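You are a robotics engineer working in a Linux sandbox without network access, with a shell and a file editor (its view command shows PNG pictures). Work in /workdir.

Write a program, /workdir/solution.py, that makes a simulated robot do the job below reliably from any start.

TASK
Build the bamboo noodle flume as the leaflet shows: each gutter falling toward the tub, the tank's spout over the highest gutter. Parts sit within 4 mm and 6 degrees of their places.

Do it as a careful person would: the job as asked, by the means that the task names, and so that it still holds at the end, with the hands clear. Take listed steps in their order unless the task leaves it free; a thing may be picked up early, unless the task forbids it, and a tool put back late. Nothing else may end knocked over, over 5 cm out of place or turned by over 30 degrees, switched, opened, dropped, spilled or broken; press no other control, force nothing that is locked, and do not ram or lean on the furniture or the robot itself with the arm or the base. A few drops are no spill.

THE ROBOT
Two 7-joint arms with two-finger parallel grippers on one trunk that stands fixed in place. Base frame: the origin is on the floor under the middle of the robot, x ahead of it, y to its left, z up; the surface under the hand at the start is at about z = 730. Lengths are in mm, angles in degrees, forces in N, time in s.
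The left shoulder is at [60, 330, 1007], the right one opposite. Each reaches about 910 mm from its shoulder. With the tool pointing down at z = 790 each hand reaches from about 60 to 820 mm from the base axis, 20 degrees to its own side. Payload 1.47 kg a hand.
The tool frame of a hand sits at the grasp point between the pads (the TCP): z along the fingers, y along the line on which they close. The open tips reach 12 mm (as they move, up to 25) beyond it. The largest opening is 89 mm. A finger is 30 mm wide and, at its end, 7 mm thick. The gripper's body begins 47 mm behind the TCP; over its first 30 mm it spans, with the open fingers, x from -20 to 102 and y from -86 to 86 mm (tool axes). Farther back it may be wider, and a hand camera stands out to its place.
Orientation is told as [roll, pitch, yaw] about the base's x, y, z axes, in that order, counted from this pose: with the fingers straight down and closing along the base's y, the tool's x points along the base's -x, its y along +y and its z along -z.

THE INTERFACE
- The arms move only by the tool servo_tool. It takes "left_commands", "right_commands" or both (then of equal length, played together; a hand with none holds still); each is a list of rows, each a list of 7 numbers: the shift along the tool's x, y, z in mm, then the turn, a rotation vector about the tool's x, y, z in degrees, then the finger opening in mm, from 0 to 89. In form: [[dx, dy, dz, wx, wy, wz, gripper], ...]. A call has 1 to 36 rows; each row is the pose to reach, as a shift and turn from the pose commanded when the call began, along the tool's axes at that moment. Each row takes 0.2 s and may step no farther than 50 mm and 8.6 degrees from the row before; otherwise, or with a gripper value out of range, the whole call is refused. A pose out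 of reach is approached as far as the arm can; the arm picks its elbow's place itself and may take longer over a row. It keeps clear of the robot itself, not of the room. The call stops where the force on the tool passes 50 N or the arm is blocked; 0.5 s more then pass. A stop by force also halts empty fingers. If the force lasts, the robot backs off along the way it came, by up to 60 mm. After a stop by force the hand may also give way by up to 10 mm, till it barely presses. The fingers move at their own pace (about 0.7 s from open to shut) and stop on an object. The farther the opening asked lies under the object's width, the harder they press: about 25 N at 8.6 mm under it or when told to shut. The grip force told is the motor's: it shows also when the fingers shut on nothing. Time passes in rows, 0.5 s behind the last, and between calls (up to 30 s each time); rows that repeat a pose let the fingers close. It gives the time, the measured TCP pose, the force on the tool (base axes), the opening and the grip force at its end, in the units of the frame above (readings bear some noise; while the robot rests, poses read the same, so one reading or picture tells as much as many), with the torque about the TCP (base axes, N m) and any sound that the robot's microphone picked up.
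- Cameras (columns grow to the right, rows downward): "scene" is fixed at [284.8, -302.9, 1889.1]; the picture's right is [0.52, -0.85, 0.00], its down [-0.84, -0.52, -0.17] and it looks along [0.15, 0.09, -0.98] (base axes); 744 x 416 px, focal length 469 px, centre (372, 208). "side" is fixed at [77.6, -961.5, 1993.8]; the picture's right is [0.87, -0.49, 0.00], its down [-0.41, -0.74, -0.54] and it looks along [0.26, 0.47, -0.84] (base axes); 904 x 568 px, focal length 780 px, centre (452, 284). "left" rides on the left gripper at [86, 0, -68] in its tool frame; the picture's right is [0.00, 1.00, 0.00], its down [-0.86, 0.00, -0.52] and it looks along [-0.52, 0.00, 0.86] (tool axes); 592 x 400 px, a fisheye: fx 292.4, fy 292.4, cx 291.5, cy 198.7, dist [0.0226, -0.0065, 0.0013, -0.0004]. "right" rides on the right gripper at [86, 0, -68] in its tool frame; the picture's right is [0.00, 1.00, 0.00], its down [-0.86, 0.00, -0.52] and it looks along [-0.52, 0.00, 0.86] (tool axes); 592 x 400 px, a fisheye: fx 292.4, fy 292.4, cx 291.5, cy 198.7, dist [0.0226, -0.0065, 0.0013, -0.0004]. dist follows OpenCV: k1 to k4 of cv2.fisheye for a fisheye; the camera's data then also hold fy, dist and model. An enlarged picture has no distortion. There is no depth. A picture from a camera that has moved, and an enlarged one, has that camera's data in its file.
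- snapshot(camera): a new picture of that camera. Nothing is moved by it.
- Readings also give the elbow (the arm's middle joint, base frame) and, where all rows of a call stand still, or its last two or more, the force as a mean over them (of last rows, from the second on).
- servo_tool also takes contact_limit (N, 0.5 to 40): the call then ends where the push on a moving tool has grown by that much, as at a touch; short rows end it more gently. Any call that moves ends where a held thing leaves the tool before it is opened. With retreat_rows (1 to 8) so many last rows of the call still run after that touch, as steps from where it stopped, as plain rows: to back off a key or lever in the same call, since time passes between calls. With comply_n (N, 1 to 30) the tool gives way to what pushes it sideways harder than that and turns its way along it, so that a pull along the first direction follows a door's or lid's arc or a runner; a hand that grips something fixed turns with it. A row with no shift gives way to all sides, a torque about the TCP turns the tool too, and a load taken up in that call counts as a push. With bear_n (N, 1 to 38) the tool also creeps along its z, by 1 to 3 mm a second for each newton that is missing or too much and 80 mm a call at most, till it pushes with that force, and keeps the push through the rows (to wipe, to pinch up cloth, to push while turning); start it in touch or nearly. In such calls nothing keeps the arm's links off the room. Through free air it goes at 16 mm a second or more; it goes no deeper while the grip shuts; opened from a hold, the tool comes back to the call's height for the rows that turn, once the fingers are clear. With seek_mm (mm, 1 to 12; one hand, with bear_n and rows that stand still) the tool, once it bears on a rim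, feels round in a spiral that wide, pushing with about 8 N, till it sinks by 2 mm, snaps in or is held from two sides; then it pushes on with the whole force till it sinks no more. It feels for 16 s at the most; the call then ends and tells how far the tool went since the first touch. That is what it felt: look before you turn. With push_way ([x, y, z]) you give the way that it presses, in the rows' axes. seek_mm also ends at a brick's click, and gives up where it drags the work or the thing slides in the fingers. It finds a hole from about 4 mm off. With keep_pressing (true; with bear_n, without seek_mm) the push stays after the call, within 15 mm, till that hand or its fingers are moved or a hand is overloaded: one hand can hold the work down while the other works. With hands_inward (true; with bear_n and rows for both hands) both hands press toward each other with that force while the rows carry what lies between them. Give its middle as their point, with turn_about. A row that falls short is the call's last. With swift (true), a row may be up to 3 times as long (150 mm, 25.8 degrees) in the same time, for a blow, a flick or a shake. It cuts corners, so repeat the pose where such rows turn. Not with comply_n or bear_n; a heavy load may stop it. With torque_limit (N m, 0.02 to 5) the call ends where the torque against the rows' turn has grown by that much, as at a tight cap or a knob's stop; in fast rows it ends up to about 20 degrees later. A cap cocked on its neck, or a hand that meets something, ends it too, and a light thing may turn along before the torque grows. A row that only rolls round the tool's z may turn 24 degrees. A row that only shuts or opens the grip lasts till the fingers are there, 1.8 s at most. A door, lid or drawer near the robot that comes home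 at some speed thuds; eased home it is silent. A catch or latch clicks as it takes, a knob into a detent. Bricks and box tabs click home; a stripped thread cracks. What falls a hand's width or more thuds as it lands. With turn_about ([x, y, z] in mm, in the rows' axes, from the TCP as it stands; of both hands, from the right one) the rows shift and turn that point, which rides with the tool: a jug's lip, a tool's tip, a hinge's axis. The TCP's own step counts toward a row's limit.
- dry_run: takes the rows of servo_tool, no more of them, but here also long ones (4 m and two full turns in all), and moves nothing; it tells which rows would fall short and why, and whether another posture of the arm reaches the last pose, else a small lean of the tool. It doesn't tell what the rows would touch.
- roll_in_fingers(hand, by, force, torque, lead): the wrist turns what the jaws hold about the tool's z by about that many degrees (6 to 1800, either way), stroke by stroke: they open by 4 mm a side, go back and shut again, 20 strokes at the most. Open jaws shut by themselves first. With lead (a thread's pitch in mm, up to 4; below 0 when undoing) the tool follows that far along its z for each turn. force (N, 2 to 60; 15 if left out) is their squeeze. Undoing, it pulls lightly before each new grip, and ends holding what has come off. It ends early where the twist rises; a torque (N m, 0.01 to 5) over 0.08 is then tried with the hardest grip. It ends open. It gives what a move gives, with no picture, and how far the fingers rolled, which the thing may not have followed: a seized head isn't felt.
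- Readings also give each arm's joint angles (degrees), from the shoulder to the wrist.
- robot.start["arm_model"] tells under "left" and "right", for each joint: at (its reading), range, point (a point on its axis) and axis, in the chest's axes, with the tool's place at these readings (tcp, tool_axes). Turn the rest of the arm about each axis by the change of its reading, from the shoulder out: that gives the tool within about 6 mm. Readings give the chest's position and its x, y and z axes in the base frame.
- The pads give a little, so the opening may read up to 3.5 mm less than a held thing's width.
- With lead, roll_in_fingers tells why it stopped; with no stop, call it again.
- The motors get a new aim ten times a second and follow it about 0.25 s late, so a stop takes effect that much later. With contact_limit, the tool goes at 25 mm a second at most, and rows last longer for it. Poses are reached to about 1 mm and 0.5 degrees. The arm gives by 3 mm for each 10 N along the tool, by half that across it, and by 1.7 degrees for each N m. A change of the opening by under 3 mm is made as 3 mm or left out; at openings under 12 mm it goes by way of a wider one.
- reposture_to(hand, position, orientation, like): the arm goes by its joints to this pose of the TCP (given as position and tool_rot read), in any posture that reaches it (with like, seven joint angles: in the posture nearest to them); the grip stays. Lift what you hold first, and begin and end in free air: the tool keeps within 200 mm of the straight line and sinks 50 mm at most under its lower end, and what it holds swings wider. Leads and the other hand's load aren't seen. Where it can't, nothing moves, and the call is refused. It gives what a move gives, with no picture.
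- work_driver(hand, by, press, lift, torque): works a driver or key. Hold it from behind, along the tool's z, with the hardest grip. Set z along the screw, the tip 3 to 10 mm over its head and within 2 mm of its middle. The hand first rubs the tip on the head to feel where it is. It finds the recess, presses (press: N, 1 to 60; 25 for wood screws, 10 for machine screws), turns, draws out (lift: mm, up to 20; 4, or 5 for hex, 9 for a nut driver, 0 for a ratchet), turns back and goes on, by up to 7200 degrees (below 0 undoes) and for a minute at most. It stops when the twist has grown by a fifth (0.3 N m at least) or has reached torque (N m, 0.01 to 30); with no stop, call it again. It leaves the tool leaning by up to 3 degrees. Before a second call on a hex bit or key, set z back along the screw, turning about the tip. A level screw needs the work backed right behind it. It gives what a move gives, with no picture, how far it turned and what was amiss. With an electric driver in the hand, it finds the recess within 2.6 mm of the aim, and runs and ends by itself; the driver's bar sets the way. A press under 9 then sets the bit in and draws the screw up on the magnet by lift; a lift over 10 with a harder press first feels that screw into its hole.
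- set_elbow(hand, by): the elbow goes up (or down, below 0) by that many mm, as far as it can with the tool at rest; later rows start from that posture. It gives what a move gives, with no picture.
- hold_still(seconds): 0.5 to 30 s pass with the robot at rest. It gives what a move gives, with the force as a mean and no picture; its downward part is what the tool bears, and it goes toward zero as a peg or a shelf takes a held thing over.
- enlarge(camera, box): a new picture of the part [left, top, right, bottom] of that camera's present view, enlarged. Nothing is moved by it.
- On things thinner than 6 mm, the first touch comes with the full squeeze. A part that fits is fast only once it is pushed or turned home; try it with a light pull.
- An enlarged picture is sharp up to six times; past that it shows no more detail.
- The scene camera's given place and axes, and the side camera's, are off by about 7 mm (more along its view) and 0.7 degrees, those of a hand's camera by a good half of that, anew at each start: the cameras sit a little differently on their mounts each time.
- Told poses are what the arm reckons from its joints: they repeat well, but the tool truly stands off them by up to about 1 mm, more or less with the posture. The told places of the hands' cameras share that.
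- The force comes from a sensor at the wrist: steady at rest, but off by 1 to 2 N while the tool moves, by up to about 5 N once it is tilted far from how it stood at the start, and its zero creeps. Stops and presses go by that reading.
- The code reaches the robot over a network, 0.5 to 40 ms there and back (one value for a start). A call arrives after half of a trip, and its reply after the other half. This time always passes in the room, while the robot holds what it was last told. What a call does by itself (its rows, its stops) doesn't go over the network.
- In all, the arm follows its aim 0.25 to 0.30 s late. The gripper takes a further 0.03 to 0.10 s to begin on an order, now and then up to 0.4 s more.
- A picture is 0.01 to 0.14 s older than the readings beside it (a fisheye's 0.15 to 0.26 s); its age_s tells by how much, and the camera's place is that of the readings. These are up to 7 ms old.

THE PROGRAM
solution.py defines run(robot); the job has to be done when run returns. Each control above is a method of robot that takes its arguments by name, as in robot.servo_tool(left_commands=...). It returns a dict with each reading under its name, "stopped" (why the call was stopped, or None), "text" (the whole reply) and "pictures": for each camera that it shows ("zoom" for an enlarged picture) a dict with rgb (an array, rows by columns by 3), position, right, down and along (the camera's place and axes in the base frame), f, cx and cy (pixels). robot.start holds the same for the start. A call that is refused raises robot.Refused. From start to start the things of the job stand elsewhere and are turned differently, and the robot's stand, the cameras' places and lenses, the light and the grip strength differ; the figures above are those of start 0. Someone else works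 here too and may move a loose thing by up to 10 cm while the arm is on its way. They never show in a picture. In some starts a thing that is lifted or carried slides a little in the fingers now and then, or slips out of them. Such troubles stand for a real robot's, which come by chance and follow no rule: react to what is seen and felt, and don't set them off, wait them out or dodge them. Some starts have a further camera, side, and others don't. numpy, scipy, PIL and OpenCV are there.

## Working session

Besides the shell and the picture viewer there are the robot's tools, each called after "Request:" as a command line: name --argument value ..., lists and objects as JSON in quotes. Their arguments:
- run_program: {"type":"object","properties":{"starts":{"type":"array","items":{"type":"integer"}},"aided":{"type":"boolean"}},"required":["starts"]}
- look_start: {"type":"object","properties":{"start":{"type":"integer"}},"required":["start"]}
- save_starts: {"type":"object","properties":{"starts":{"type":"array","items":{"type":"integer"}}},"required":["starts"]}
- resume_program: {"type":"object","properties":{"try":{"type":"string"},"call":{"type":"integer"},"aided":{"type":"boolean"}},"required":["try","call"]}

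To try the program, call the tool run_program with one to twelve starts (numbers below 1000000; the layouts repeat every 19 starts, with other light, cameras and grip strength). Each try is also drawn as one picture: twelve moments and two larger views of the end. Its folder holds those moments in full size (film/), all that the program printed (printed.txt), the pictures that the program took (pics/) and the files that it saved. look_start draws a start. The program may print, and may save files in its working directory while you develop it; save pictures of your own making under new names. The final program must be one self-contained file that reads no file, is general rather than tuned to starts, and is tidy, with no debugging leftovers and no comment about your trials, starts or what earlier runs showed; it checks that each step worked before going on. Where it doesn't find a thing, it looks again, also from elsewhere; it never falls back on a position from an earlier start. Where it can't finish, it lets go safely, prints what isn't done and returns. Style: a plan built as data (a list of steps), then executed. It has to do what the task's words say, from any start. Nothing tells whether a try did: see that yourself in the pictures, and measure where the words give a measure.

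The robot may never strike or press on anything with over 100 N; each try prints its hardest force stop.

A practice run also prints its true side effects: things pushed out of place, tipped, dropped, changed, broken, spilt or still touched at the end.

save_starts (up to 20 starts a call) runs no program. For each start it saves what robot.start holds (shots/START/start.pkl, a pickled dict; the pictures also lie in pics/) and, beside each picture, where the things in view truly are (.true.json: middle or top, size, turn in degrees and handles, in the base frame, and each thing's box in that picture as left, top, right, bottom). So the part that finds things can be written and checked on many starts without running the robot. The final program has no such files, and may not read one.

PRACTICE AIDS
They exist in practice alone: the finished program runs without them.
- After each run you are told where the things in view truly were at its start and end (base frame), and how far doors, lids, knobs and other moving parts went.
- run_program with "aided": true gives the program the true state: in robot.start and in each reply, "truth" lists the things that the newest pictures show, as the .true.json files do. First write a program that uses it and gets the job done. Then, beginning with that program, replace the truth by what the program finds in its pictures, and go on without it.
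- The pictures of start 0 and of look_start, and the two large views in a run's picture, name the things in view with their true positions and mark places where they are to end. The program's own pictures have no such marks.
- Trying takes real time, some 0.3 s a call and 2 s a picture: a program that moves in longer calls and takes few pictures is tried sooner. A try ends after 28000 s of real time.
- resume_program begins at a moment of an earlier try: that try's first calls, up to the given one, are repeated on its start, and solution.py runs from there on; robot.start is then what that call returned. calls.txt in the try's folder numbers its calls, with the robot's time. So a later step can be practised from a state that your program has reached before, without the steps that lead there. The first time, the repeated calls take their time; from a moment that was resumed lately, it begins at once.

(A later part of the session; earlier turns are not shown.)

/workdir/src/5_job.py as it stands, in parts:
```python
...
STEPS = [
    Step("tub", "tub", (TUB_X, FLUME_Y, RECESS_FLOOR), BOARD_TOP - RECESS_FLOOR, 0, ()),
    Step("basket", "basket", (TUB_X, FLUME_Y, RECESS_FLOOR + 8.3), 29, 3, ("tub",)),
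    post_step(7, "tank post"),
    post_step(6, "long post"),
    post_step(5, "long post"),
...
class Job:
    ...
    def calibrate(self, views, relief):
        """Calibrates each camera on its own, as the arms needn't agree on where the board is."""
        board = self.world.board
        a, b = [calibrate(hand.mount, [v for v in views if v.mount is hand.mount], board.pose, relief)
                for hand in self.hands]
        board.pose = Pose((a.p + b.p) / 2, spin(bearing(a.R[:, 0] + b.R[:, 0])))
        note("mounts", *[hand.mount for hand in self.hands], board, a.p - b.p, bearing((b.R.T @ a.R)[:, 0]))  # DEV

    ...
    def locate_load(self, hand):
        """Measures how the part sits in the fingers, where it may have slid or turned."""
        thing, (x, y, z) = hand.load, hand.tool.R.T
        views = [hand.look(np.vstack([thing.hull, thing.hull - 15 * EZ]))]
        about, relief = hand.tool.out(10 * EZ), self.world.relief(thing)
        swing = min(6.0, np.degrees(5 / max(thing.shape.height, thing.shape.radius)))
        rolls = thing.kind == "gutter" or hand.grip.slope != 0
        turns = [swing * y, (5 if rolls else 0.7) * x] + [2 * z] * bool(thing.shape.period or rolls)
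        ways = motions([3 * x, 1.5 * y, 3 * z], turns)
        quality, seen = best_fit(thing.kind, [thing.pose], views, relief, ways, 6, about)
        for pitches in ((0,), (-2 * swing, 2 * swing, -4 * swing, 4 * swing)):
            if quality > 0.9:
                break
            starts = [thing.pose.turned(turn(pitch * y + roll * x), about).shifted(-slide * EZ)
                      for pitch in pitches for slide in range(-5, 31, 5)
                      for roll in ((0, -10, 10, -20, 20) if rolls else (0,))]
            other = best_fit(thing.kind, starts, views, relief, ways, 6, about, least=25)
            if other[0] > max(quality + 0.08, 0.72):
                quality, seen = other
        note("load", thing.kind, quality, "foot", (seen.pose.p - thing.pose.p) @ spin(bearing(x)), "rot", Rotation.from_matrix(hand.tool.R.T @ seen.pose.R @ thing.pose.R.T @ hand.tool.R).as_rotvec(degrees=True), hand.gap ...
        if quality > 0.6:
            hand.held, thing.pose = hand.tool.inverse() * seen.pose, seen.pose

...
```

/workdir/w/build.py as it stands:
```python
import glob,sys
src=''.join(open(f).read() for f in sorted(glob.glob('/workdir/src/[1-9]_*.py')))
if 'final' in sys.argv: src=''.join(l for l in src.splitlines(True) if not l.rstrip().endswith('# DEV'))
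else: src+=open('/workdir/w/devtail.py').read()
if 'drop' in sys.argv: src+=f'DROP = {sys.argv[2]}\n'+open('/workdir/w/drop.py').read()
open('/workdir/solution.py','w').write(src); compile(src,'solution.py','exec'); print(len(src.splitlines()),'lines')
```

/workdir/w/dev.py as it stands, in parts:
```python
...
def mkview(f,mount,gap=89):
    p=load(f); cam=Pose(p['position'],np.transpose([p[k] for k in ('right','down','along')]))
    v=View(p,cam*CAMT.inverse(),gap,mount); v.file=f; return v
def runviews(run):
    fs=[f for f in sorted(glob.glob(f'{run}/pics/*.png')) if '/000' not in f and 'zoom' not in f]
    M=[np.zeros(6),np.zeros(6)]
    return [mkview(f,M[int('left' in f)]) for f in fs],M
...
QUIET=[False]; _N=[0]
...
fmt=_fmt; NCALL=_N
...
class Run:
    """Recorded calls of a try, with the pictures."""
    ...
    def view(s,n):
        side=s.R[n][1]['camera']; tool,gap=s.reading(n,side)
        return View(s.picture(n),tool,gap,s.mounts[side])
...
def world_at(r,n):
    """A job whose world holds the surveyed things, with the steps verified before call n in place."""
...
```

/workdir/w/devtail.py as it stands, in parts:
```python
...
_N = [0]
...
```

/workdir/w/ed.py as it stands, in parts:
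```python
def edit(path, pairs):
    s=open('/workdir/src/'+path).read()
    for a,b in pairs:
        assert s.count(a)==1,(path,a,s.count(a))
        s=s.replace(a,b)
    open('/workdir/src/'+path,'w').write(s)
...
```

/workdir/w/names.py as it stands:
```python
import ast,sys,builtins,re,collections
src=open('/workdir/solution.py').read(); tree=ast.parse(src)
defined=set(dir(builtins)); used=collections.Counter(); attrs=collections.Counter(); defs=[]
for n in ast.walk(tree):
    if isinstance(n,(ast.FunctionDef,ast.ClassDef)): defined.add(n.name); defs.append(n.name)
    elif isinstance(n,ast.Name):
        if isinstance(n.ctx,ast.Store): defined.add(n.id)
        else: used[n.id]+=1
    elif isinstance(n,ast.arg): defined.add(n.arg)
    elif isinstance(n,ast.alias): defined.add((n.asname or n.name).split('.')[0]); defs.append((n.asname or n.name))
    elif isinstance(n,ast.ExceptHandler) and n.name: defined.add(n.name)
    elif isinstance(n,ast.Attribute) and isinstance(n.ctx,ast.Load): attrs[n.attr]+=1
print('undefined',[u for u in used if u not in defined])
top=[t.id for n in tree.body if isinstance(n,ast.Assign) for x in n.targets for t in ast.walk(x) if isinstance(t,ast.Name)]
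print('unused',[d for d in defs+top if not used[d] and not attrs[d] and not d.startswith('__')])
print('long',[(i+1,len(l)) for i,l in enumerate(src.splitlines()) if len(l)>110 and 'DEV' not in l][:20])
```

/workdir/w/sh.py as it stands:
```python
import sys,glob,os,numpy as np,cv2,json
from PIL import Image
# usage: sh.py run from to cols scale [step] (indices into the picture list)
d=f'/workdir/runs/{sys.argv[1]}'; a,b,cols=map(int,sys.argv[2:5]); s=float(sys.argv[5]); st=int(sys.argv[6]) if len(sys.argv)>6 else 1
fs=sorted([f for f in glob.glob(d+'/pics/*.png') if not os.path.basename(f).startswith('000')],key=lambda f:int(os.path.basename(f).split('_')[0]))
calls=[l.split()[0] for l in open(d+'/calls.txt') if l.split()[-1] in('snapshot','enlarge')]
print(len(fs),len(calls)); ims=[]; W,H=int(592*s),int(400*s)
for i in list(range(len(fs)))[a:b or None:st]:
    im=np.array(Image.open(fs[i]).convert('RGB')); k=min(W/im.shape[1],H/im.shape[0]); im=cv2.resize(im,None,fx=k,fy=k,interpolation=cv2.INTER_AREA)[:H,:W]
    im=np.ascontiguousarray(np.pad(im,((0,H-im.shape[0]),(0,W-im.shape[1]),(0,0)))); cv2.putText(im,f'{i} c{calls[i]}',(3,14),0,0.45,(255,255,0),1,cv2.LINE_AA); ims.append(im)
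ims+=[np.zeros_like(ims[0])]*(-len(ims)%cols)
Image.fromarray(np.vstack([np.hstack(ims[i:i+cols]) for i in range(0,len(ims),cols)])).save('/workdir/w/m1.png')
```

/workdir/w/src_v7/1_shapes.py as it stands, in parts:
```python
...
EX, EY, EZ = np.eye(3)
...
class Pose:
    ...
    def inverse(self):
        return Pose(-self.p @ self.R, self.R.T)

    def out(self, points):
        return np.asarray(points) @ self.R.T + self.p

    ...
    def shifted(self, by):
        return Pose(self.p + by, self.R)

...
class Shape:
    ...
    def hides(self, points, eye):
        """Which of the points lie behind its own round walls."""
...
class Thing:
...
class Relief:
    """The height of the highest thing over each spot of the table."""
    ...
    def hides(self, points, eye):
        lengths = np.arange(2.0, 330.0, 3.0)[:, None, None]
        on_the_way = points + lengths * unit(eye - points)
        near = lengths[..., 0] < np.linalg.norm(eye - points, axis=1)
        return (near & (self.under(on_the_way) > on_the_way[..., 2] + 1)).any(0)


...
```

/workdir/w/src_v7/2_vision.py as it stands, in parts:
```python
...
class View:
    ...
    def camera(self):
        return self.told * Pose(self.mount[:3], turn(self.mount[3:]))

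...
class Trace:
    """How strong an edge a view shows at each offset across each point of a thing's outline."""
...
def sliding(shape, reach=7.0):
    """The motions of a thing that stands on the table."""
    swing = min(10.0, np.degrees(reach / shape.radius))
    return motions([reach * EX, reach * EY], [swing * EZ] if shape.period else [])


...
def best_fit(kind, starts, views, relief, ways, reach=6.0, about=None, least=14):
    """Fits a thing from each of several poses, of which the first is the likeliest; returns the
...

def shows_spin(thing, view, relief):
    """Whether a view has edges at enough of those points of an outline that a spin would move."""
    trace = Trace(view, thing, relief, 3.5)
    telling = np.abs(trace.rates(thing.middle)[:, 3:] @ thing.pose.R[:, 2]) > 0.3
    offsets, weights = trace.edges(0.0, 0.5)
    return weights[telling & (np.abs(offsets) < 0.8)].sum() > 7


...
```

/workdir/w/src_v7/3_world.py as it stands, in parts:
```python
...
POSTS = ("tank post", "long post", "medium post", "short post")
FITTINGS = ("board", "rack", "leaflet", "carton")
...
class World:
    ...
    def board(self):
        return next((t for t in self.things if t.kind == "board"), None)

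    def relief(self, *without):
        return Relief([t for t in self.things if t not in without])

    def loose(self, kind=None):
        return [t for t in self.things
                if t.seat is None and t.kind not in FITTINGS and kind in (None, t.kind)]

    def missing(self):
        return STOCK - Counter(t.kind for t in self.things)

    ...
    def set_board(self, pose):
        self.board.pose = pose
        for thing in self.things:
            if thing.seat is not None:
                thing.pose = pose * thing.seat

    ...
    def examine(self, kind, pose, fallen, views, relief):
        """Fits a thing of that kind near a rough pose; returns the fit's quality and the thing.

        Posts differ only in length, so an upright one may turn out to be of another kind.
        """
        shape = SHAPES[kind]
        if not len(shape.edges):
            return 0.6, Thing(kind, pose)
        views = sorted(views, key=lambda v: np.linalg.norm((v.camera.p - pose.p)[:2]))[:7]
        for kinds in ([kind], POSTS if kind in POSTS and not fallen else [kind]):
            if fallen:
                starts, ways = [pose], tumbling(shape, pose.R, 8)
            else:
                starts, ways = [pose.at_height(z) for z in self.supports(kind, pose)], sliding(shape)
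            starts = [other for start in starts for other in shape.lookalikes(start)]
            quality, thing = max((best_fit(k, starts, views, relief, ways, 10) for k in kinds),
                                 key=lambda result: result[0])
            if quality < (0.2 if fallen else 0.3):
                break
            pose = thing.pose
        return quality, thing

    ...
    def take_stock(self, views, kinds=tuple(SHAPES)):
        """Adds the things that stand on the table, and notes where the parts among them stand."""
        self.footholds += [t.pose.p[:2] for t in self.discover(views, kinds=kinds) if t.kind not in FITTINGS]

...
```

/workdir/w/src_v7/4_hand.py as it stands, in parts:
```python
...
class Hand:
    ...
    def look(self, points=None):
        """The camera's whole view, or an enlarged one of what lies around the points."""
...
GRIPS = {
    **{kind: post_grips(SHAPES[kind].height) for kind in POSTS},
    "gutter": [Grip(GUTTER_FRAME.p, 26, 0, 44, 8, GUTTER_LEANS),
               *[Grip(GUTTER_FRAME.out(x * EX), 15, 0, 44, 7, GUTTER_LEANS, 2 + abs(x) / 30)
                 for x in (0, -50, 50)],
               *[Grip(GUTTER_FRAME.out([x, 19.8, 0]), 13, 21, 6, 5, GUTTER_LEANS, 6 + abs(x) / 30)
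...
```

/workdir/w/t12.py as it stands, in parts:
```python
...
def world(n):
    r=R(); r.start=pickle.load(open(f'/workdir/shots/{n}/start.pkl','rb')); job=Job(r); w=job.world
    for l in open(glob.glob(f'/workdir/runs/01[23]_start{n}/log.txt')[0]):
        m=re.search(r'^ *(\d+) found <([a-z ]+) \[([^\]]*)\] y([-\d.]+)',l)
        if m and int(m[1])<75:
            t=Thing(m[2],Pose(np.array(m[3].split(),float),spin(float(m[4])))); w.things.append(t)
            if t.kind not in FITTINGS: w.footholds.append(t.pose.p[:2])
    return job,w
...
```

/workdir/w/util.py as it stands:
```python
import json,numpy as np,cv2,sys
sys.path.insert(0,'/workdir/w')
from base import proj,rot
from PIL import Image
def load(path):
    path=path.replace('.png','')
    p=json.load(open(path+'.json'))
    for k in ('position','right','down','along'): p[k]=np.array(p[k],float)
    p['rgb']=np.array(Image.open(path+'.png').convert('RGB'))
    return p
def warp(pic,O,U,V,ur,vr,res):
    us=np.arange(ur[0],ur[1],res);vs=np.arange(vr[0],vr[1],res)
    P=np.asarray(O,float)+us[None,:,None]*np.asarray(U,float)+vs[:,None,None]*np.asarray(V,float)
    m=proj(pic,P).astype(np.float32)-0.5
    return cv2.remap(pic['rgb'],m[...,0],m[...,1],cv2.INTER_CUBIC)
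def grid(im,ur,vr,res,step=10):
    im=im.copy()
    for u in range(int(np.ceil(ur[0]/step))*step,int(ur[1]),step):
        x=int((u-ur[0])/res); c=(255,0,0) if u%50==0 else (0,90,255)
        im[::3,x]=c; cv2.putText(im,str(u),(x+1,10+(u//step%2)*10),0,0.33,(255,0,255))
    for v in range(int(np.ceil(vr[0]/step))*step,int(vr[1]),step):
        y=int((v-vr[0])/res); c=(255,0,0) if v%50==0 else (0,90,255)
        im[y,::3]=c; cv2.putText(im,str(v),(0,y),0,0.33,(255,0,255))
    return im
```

View /workdir/w/m1.png

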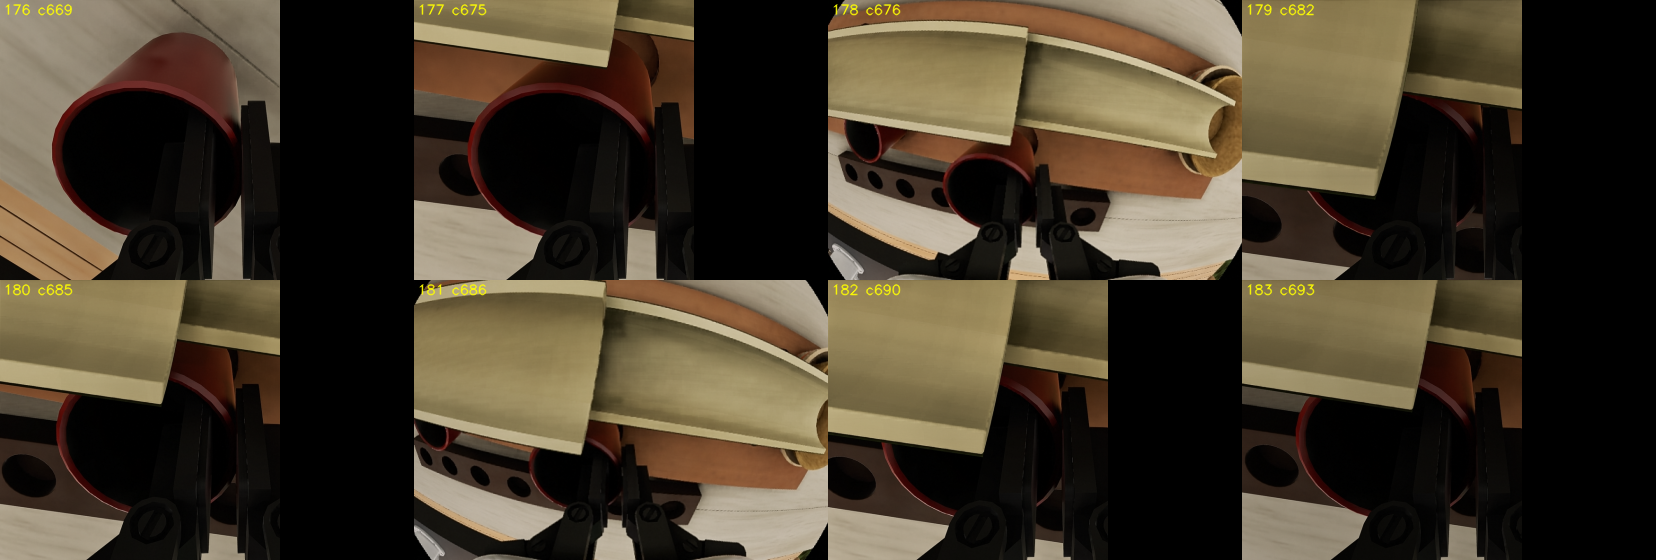

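```bash
cd /workdir/w; cat > t24.py <<'E'
from dev import *
r=Run('025_start90'); n=[int(l.split()[0]) for l in r.log if ' plan second cup' in l][0]
d='/workdir/runs/024_start90'
fs=sorted([f for f in glob.glob(d+'/pics/*.png') if not os.path.basename(f).startswith('000')],key=lambda f:int(os.path.basename(f).split('_')[0]))
job=world_at(r,n); w=job.world; hand=job.hands[1]; thing=w.loose('cup')[0]
def at(i,gap):
    v=mkview(fs[i],hand.mount,gap); hand.tool=v.tool; hand.gap=gap; hand.look=lambda p=None:v; return v
at(175,18.5); thing.pose=Pose([*(hand.tool.p[:2]+[-16,20]),730])
q,seen=best_fit('cup',[thing.pose.shifted([a,b,0]) for a in(-8,0,8) for b in (-8,0,8)],[hand.look()],w.relief(thing),sliding(thing.shape),8); thing.pose=seen.pose; print(q,fmt(seen))
at(176,8.5); thing.pose=thing.pose.shifted([-0.8,1.2,22]); hand.load=thing; hand.held=hand.tool.inverse()*thing.pose; hand.grip=GRIPS['cup'][1]
for i in (176,177,179,180,182,183,185,186):
    v=at(i,8.5); thing.pose=hand.tool*hand.held; _N[0]=i
    a,b=len(Trace(v,thing,w.relief(thing),1).points),len(Trace(v,thing,Relief([]),1).points)
    job.locate_load(hand); print('     in sight',a,b,'z %.1f'%thing.pose.p[2],'tilt %.1f'%thing.tilt)
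E
OMP_NUM_THREADS=1 python3 t24.py 2>&1 | tail -22
```

```text
1.0 <cup [432.7 -388.4 730.0] y0.0 t0>
Traceback (most recent call last):
  File "/workdir/w/t24.py", line 12, in <module>
    v=at(i,8.5); thing.pose=hand.tool*hand.held; _N[0]=i
                                                 ^^
NameError: name '_N' is not defined
```

```bash
cd /workdir/w; sed -i 's/_N\[0\]=i/NCALL[0]=i/' t24.py; OMP_NUM_THREADS=1 python3 t24.py 2>&1 | tail -22
```

```text
1.0 <cup [432.7 -388.4 730.0] y0.0 t0>
 176 load cup 0.99 foot [0.8 0.6 0.4] rot [1.6 0.3 0.1] 8.50
     in sight 105 105 z 752.4 tilt 1.6
 177 load cup 0.96 foot [0.0 0.0 0.0] rot [-0.0 -0.0 -0.0] 8.50
     in sight 95 105 z 780.9 tilt 0.1
 179 load cup 0.72 foot [-1.5 1.8 -1.4] rot [1.7 -0.3 -0.1] 8.50
     in sight 39 105 z 742.0 tilt 2.0
 180 load cup 0.90 foot [2.0 -1.7 1.5] rot [-1.5 0.8 0.1] 8.50
     in sight 66 110 z 757.1 tilt 0.4
 182 load cup 0.86 foot [0.0 0.1 0.1] rot [0.1 -0.0 0.0] 8.50
     in sight 48 105 z 749.5 tilt 2.2
 183 load cup 0.91 foot [-0.2 -0.1 -0.0] rot [-0.0 -0.0 -0.0] 8.50
     in sight 61 106 z 758.6 tilt 2.2
 185 load cup 0.87 foot [0.6 0.7 0.4] rot [0.8 0.3 0.1] 8.50
     in sight 40 105 z 750.0 tilt 3.3
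 186 load cup 0.88 foot [-0.4 -0.2 -0.2] rot [-0.2 -0.3 -0.0] 8.50
     in sight 56 108 z 758.0 tilt 3.4
```

```bash
cd /workdir/w; cat >> t24.py <<'E'
print('--- spread')
QUIET[0]=True
rng=np.random.default_rng(0); B=w.board.pose
at(176,8.5); thing.pose=Pose([432.7-0.8,-388.4+1.2,752.]); hand.held=hand.tool.inverse()*thing.pose; job.locate_load(hand); at(177,8.5); thing.pose=hand.tool*hand.held; job.locate_load(hand); H=hand.held
for k in range(16):
    w.set_board(B.shifted([*rng.normal(0,1,2),0])); hand.held=H.shifted(rng.normal(0,0.2,3)); at(179,8.5); thing.pose=hand.tool*hand.held; z0=thing.pose.p[2]
    job.locate_load(hand); print('z %.1f -> %.1f tilt %.1f'%(z0,thing.pose.p[2],thing.tilt),end=' | ')
E
OMP_NUM_THREADS=1 python3 t24.py 2>&1 | tail -2
```

```text
--- spread
z 743.5 -> 742.2 tilt 1.7 | z 743.7 -> 742.1 tilt 1.8 | z 743.6 -> 742.7 tilt 1.2 | z 743.2 -> 742.4 tilt 1.6 | z 743.2 -> 742.5 tilt 1.2 | z 743.3 -> 747.7 tilt 3.4 | z 743.4 -> 747.1 tilt 3.0 | z 743.1 -> 742.2 tilt 1.4 | z 743.4 -> 741.1 tilt 3.1 | z 743.2 -> 742.3 tilt 1.7 | z 743.7 -> 742.3 tilt 1.6 | z 743.6 -> 742.6 tilt 1.3 | z 743.4 -> 739.7 tilt 11.5 | z 743.9 -> 748.2 tilt 3.9 | z 743.1 -> 741.4 tilt 2.5 | z 743.0 -> 742.0 tilt 1.6 | 
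```

```bash
cd /workdir/w; cat > t25.py <<'E'
from dev import *
from collections import defaultdict
QUIET[0]=True; S=defaultdict(list); empty=Relief([])
for d in sorted(glob.glob('/workdir/runs/020*')+glob.glob('/workdir/runs/025*')+glob.glob('/workdir/runs/016*')):
    if not os.path.exists(d+'/rec.pkl'): continue
    try: r=Run(os.path.basename(d))
    except Exception: continue
    low=False; name=None
    for l in r.log:
        m=re.match(r'\s*(\d+) plan (.*?) (left|right) \S+ (True|False)',l)
        if m: name=m[2] if m[4]=='True' else None
        if ' lowered ' in l: low=True
        m=re.match(r'\s*(\d+) load ([a-z ]+) (\S+) foot',l)
        if m and low and name:
            low=False; n=int(m[1])
            try: job=world_at(r,n)
            except Exception: continue
            w=job.world; st=[s for s in STEPS if s.name==name][0]; t=Thing(st.kind,w.board.pose*Pose(np.add(st.seat,st.drop*EZ))); v=r.view(n)
            rel=Relief([x for x in w.things if x.seat or x.kind in FITTINGS])
            S[st.kind].append((round(len(Trace(v,t,rel,1).points)/max(len(Trace(v,t,empty,1).points),1),2),float(m[3])))
for k,v in S.items(): print(k,len(v),sorted(v)[:12])
E
OMP_NUM_THREADS=1 python3 t25.py 2>&1 | grep -v "^pics" | cut -c1-250; python3 sh.py 024_start92 14 70 8 0.34
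```

```text
tub 16 [(0.0, 0.99), (0.85, 0.95), (0.85, 0.95), (0.85, 0.97), (0.85, 0.99), (0.86, 0.93), (0.86, 0.95), (0.86, 0.95), (0.86, 0.96), (0.86, 0.97), (0.86, 0.98), (0.88, 0.94)]
basket 15 [(0.89, 0.94), (0.9, 0.99), (0.91, 0.94), (0.93, 0.89), (0.93, 0.95), (0.93, 0.98), (0.94, 0.97), (0.95, 0.96), (0.96, 0.92), (0.97, 0.92), (0.97, 0.95), (0.97, 0.98)]
tank post 14 [(0.88, 0.98), (0.89, 0.97), (0.89, 0.98), (0.89, 0.98), (0.89, 0.98), (0.89, 0.98), (0.89, 0.99), (0.89, 0.99), (0.89, 0.99), (0.89, 1.0), (0.89, 1.0), (0.9, 0.96)]
long post 38 [(0.0, 0.9), (0.0, 0.9), (0.0, 0.9), (0.0, 0.91), (0.0, 0.92), (0.33, 1.0), (0.34, 0.99), (0.35, 0.98), (0.35, 0.98), (0.85, 0.96), (0.85, 0.99), (0.87, 0.95)]
medium post 30 [(0.75, 0.92), (0.78, 0.92), (0.79, 0.92), (0.82, 0.96), (0.83, 1.0), (0.84, 0.95), (0.84, 0.96), (0.84, 0.96), (0.84, 0.97), (0.84, 0.97), (0.84, 0.98), (0.84, 0.98)]
short post 30 [(0.47, 0.97), (0.48, 0.98), (0.49, 0.97), (0.65, 0.93), (0.67, 0.9), (0.68, 0.94), (0.75, 0.97), (0.75, 1.0), (0.78, 0.98), (0.78, 0.99), (0.78, 0.99), (0.78, 1.0)]
gutter 46 [(0.0, 1.0), (0.98, 0.97), (1.0, 0.95), (1.0, 0.96), (1.0, 0.96), (1.0, 0.96), (1.0, 0.97), (1.0, 0.97), (1.0, 0.97), (1.0, 0.97), (1.0, 0.97), (1.0, 0.97)]
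tank 14 [(1.0, 0.9), (1.0, 0.96), (1.0, 0.97), (1.0, 0.97), (1.0, 0.97), (1.0, 0.97), (1.0, 0.98), (1.0, 0.98), (1.0, 0.98), (1.0, 0.99), (1.0, 1.0), (1.0, 1.0)]
lid 15 [(1.0, 0.78), (1.0, 0.78), (1.0, 0.78), (1.0, 0.8), (1.0, 0.81), (1.0, 0.83), (1.0, 0.83), (1.0, 0.83), (1.0, 0.85), (1.0, 0.85), (1.0, 0.87), (1.0, 0.87)]
cup 30 [(0.18, 0.58), (0.2, 0.89), (0.21, 0.83), (0.31, 0.78), (0.32, 0.94), (0.35, 0.69), (0.35, 0.7), (0.36, 0.88), (0.39, 0.82), (0.41, 0.85), (0.43, 0.88), (0.45, 0.89)]
219 219
```

View /workdir/w/m1.png

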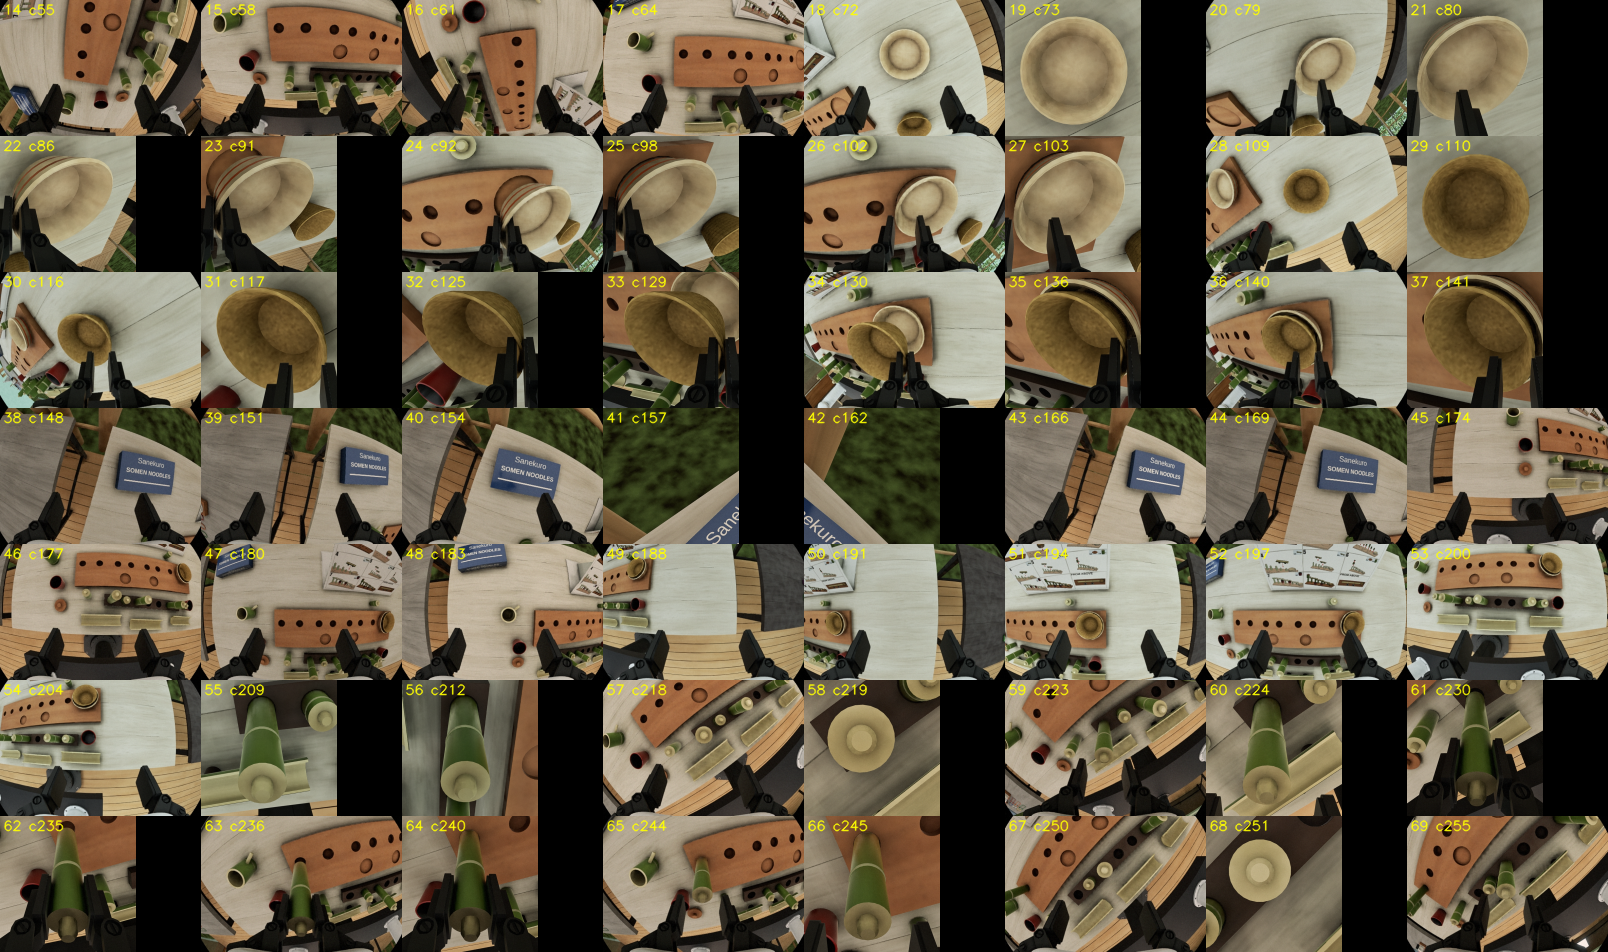

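```bash
cd /workdir/w; cat > t26.py <<'E'
from dev import *
import dev
class H: pass
def survey(run,verbose=False):
    views,M=runviews('/workdir/runs/'+run); views=views[:18]
    rb=H(); 
    job=Job.__new__(Job); job.world=World(); job.hands=[]
    for m in M:
        h=H(); h.mount=m; job.hands.append(h)
    w=job.world; far,near=views[:10],views[10:18]
    w.take_stock(far,("board","leaflet"))
    job.calibrate(far+near,Relief([]))
    if verbose:
        old=World.examine
        def ex(self,kind,pose,fallen,vs,relief):
            q,t=old(self,kind,pose,fallen,vs,relief)
            if kind in POSTS and q>0.3: print('  ex',kind,pose.p[:2],'->',fmt(t),'%.2f'%q,[len(Trace(v,t,relief,1).points) for v in sorted(vs,key=lambda v:np.linalg.norm((v.camera.p-pose.p)[:2]))[:7]])
            return q,t
        World.examine=ex
    w.take_stock(far+near[3::4])
    return w,far+near
if __name__=='__main__':
    w,views=survey(sys.argv[1],True); print(w.missing())
E
OMP_NUM_THREADS=1 python3 t26.py 024_start92 2>&1 | cut -c1-170 | head -70
```

```text
   0 found <board [587.0 -154.3 730.0] y-89.8 t0>
   0 found <leaflet [758.0 -264.0 730.0] y0.0 t0>
   0 mounts [-1.6 -0.2 1.4 0.0 -0.4 0.2] [-0.9 0.9 2.9 -0.1 0.0 -0.7] <board [587.0 -150.3 730.0] y-90.0 t0> [1.5 -0.0 0.0] 0.08
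   0 found <rack [441.3 -164.1 730.0] y87.2 t0>
   0 found <carton [911.1 387.6 730.0] y97.8 t0>
   0 found <tub [670.9 -645.9 730.0] y0.0 t0>
   0 found <basket [477.6 -577.9 730.0] y0.0 t0>
   0 found <cup [439.5 -407.7 730.0] y0.0 t0>
   0 found <cup [517.8 225.7 730.0] y0.0 t0>
   0 found <lid [425.6 219.1 730.0] y0.0 t0>
   0 found <tank [649.7 273.7 730.0] y-55.0 t0>
   0 found <gutter [368.5 40.7 730.0] y-90.4 t0>
   0 found <gutter [361.6 -372.1 730.0] y-93.1 t0>
   0 found <gutter [350.2 -157.0 730.0] y-92.5 t0>
  ex tank post [438. -88.] -> <medium post [434.4 -90.6 737.0] y0.0 t0> 0.44 [124, 127, 0, 50, 58, 125, 132]
  ex tank post [ 438. -276.] -> <long post [436.1 -276.5 737.0] y0.0 t0> 0.88 [132, 86, 146, 28, 14, 150, 112]
  ex tank post [450.   4.] -> <tank post [449.0 3.4 737.0] y0.0 t0> 0.84 [90, 103, 172, 43, 0, 172, 94]
  ex long post [478.  92.] -> <medium post [466.0 96.2 730.0] y0.0 t0> 0.79 [80, 141, 145, 145, 0, 148, 86]
  ex long post [ 442. -112.] -> <long post [444.1 -108.5 737.0] y0.0 t0> 0.84 [142, 148, 50, 55, 136, 29, 150]
  ex long post [ 438. -272.] -> <long post [436.1 -276.6 737.0] y0.0 t0> 0.87 [132, 86, 146, 28, 14, 150, 112]
  ex long post [ 446. -336.] -> <medium post [433.5 -332.5 737.0] y0.0 t0> 0.87 [124, 97, 126, 50, 54, 132, 132]
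  ex medium post [462.  96.] -> <medium post [466.0 96.2 730.0] y0.0 t0> 0.79 [80, 141, 145, 145, 0, 148, 86]
  ex medium post [ 434. -336.] -> <medium post [433.5 -332.5 737.0] y0.0 t0> 0.87 [124, 126, 97, 50, 54, 132, 132]
  ex medium post [ 694. -312.] -> <short post [703.3 -307.5 730.0] y0.0 t0> 0.82 [120, 116, 117, 59, 66, 126, 103]
  ex medium post [634. 248.] -> <short post [634.2 251.0 730.0] y0.0 t0> 0.34 [34, 104, 80, 73, 100, 0, 0]
  ex short post [ 706. -308.] -> <short post [703.3 -307.5 730.0] y0.0 t0> 0.83 [116, 120, 117, 59, 66, 126, 103]
  ex short post [442. -52.] -> <short post [446.8 -52.5 737.0] y0.0 t0> 0.80 [100, 104, 24, 104, 107, 108, 108]
  ex short post [966. 584.] -> <tank post [971.2 580.8 730.0] y0.0 t0> 0.95 [14, 0, 0, 0, 0, 0, 0]
  ex short post [446. 100.] -> <short post [448.8 100.1 730.0] y0.0 t0> 0.36 [57, 120, 123, 125, 126, 0, 33]
   0 found <tank post [971.2 580.8 730.0] y0.0 t0>
   0 found <medium post [433.5 -332.5 737.0] y0.0 t0>
   0 found <short post [703.3 -307.5 730.0] y0.0 t0>
   0 found <long post [436.1 -276.6 737.0] y0.0 t0>
   0 found <medium post [466.0 96.2 730.0] y0.0 t0>
   0 found <long post [444.1 -108.5 737.0] y0.0 t0>
   0 found <short post [446.8 -52.5 737.0] y0.0 t0>
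Counter()
```

```bash
cd /workdir/w; python3 - <<'E'
from ed import edit
edit('../src/3_world.py',[('''max((best_fit(k, starts, views, relief, ways, 10) for k in kinds),''','''max((best_fit(k, starts, views, relief, ways, 10, least=50) for k in kinds),''')])
edit('../src/2_vision.py',[('''def shows_spin(thing, view, relief):''','''def share_in_sight(thing, view, relief):
    """The share of a thing's outline in a view that no other thing hides."""
    clear, whole = (len(Trace(view, thing, others, 1.0).points) for others in (relief, Relief([])))
    return clear / max(whole, 1)


def shows_spin(thing, view, relief):''')])
edit('../src/5_job.py',[('''        about, relief = hand.tool.out(10 * EZ), self.world.relief(thing)
        swing = min(6.0''','''        about, relief = hand.tool.out(10 * EZ), self.world.relief(thing)
        if share_in_sight(thing, views[0], relief) < 0.55:
            return
        swing = min(6.0''')])
E
cat > t27.py <<'E'
from t26 import *
QUIET[0]=True
old=World.examine; LOG=[]
def ex(self,kind,pose,fallen,vs,relief):
    q,t=old(self,kind,pose,fallen,vs,relief)
    if len(t.shape.edges): LOG.append((q,t,sum(len(Trace(v,t,relief,1).points) for v in sorted(vs,key=lambda v:np.linalg.norm((v.camera.p-pose.p)[:2]))[:7])))
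    return q,t
World.examine=ex
for run in sys.argv[1:]:
    run=os.path.basename(run)
    if len(glob.glob(f'/workdir/runs/{run}/pics/*.png'))<60: continue
    LOG.clear(); w,views=survey(run)
    real=[(q,t,n) for q,t,n in LOG if t in w.things and t.kind not in FITTINGS]
    false=[(q,t,n) for q,t,n in LOG if t.kind not in FITTINGS and min(np.linalg.norm((t.pose.p-o.pose.p)[:2]) for o in w.things)>25]
    a=min(real,key=lambda x:x[0]); b=max(false,key=lambda x:x[0]); c=min(real,key=lambda x:x[2])
    print(run,dict(w.missing()),'worst real %.2f'%a[0],a[1].kind,'| fewest',c[2],c[1].kind,'| best false %.2f'%b[0],fmt(b[1]),b[2],flush=True)
E
(OMP_NUM_THREADS=1 python3 t27.py ../runs/024* ../runs/023* ../runs/016* > a.txt 2>&1 &  OMP_NUM_THREADS=1 python3 t27.py ../runs/020* ../runs/021* ../runs/022* ../runs/017* > b.txt 2>&1; wait); cat a.txt b.txt | cut -c1-170
```

```text
024_start86 {} worst real 0.55 cup | fewest 386 basket | best false 0.29 <tank post [329.0 -537.6 730.0] y0.0 t0> 454
024_start87 {} worst real 0.56 cup | fewest 296 medium post | best false 0.47 <tub [225.5 -492.0 730.0] y0.0 t0> 160
024_start89 {} worst real 0.56 cup | fewest 373 tub | best false 0.62 <tank post [961.8 -951.3 730.0] y0.0 t0> 65
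024_start90 {} worst real 0.45 cup | fewest 287 lid | best false 0.60 <tank post [962.9 596.9 730.0] y0.0 t0> 61
024_start91 {} worst real 0.53 cup | fewest 427 basket | best false 0.37 <tank post [853.4 412.2 730.0] y0.0 t0> 342
024_start92 {} worst real 0.60 cup | fewest 328 lid | best false 0.51 <tub [219.1 568.7 730.0] y0.0 t0> 52
023_start81 {} worst real 0.46 cup | fewest 382 long post | best false 0.49 <cup [349.3 -1001.3 730.0] y0.0 t0> 154
023_start82 {} worst real 0.52 cup | fewest 421 short post | best false 0.47 <tank [995.6 -881.5 730.0] y-101.0 t0> 70
023_start83 {} worst real 0.49 cup | fewest 413 cup | best false 0.54 <long post [935.0 -989.5 730.0] y0.0 t0> 135
023_start84 {} worst real 0.60 cup | fewest 242 lid | best false 0.45 <short post [819.5 583.5 730.0] y0.0 t0> 126
023_start85 {} worst real 0.51 cup | fewest 364 short post | best false 0.42 <tank [793.8 542.0 730.0] y-84.8 t0> 239
023_start88 {} worst real 0.52 cup | fewest 287 lid | best false 0.51 <tank post [954.8 -852.5 730.0] y0.0 t0> 62
016_start48 {} worst real 0.57 cup | fewest 393 basket | best false 0.47 <cup [854.4 477.1 730.0] y0.0 t0> 154
016_start49 {} worst real 0.39 cup | fewest 280 medium post | best false 0.40 <tank [813.3 -919.4 730.0] y-128.8 t0> 233
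016_start51 {} worst real 0.46 cup | fewest 364 tub | best false 0.56 <long post [956.1 -949.8 730.0] y0.0 t0> 86
020_start62 {} worst real 0.54 cup | fewest 367 long post | best false 0.38 <tub [283.0 -952.4 730.0] y0.0 t0> 68
020_start64 {} worst real 0.55 cup | fewest 399 cup | best false 0.53 <long post [937.8 -990.2 730.0] y0.0 t0> 140
020_start65 {} worst real 0.55 cup | fewest 245 lid | best false 0.50 <medium post [965.3 591.7 730.0] y0.0 t0> 61
020_start67 {} worst real 0.48 cup | fewest 393 basket | best false 0.35 <tank [772.6 425.3 730.0] y58.7 t0> 404
020_start71 {} worst real 0.57 cup | fewest 274 lid | best false 0.42 <medium post [735.6 66.9 730.0] y0.0 t0> 612
020_start72 {} worst real 0.48 cup | fewest 422 basket | best false 0.39 <cup [195.2 -436.0 730.0] y0.0 t0> 141
020_start73 {} worst real 0.49 cup | fewest 367 lid | best false 0.74 <gutter [350.8 -125.0 730.0] y88.5 t0> 780
021_start74 {} worst real 0.50 cup | fewest 409 cup | best false 0.62 <gutter [331.1 -237.5 730.0] y-93.2 t0> 985
021_start75 {} worst real 0.54 cup | fewest 228 cup | best false 0.66 <gutter [308.8 23.0 730.0] y-89.3 t0> 902
022_start75 {} worst real 0.57 cup | fewest 228 cup | best false 0.41 <tank [816.6 -925.0 730.0] y-131.3 t0> 233
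022_start76 {} worst real 0.53 cup | fewest 318 cup | best false 0.47 <cup [350.6 -999.0 730.0] y0.0 t0> 154
022_start77 {} worst real 0.46 cup | fewest 448 lid | best false 0.43 <tank [941.6 -920.4 730.0] y-61.5 t0> 160
022_start78 {} worst real 0.57 cup | fewest 342 medium post | best false 0.39 <tank [964.9 -916.5 730.0] y-79.8 t0> 131
022_start79 {} worst real 0.57 cup | fewest 243 short post | best false 0.57 <gutter [327.5 -140.9 730.0] y-89.1 t0> 988
022_start80 {'carton': 1} worst real 0.45 cup | fewest 301 lid | best false 0.56 <tank post [952.4 -886.0 730.0] y0.0 t0> 65
017_start52 {} worst real 0.50 cup | fewest 291 lid | best false 0.59 <long post [962.6 598.4 730.0] y0.0 t0> 65
017_start57 {} worst real 0.56 cup | fewest 319 cup | best false 0.46 <cup [353.6 -996.8 730.0] y0.0 t0> 154
017_start58 {} worst real 0.50 cup | fewest 449 lid | best false 0.47 <cup [930.3 -979.5 730.0] y0.0 t0> 126
017_start59 {} worst real 0.62 cup | fewest 335 short post | best false 0.37 <cup [937.0 -981.7 730.0] y0.0 t0> 126
017_start60 {} worst real 0.56 cup | fewest 240 short post | best false 0.48 <cup [853.8 477.7 730.0] y0.0 t0> 154
017_start61 {'carton': 1} worst real 0.51 cup | fewest 307 lid | best false 0.53 <long post [961.1 -886.0 730.0] y0.0 t0> 70
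```

```bash
cd /workdir; python3 w/build.py; python3 w/names.py | head -2
```

```text
2083 lines
undefined []
unused []
```

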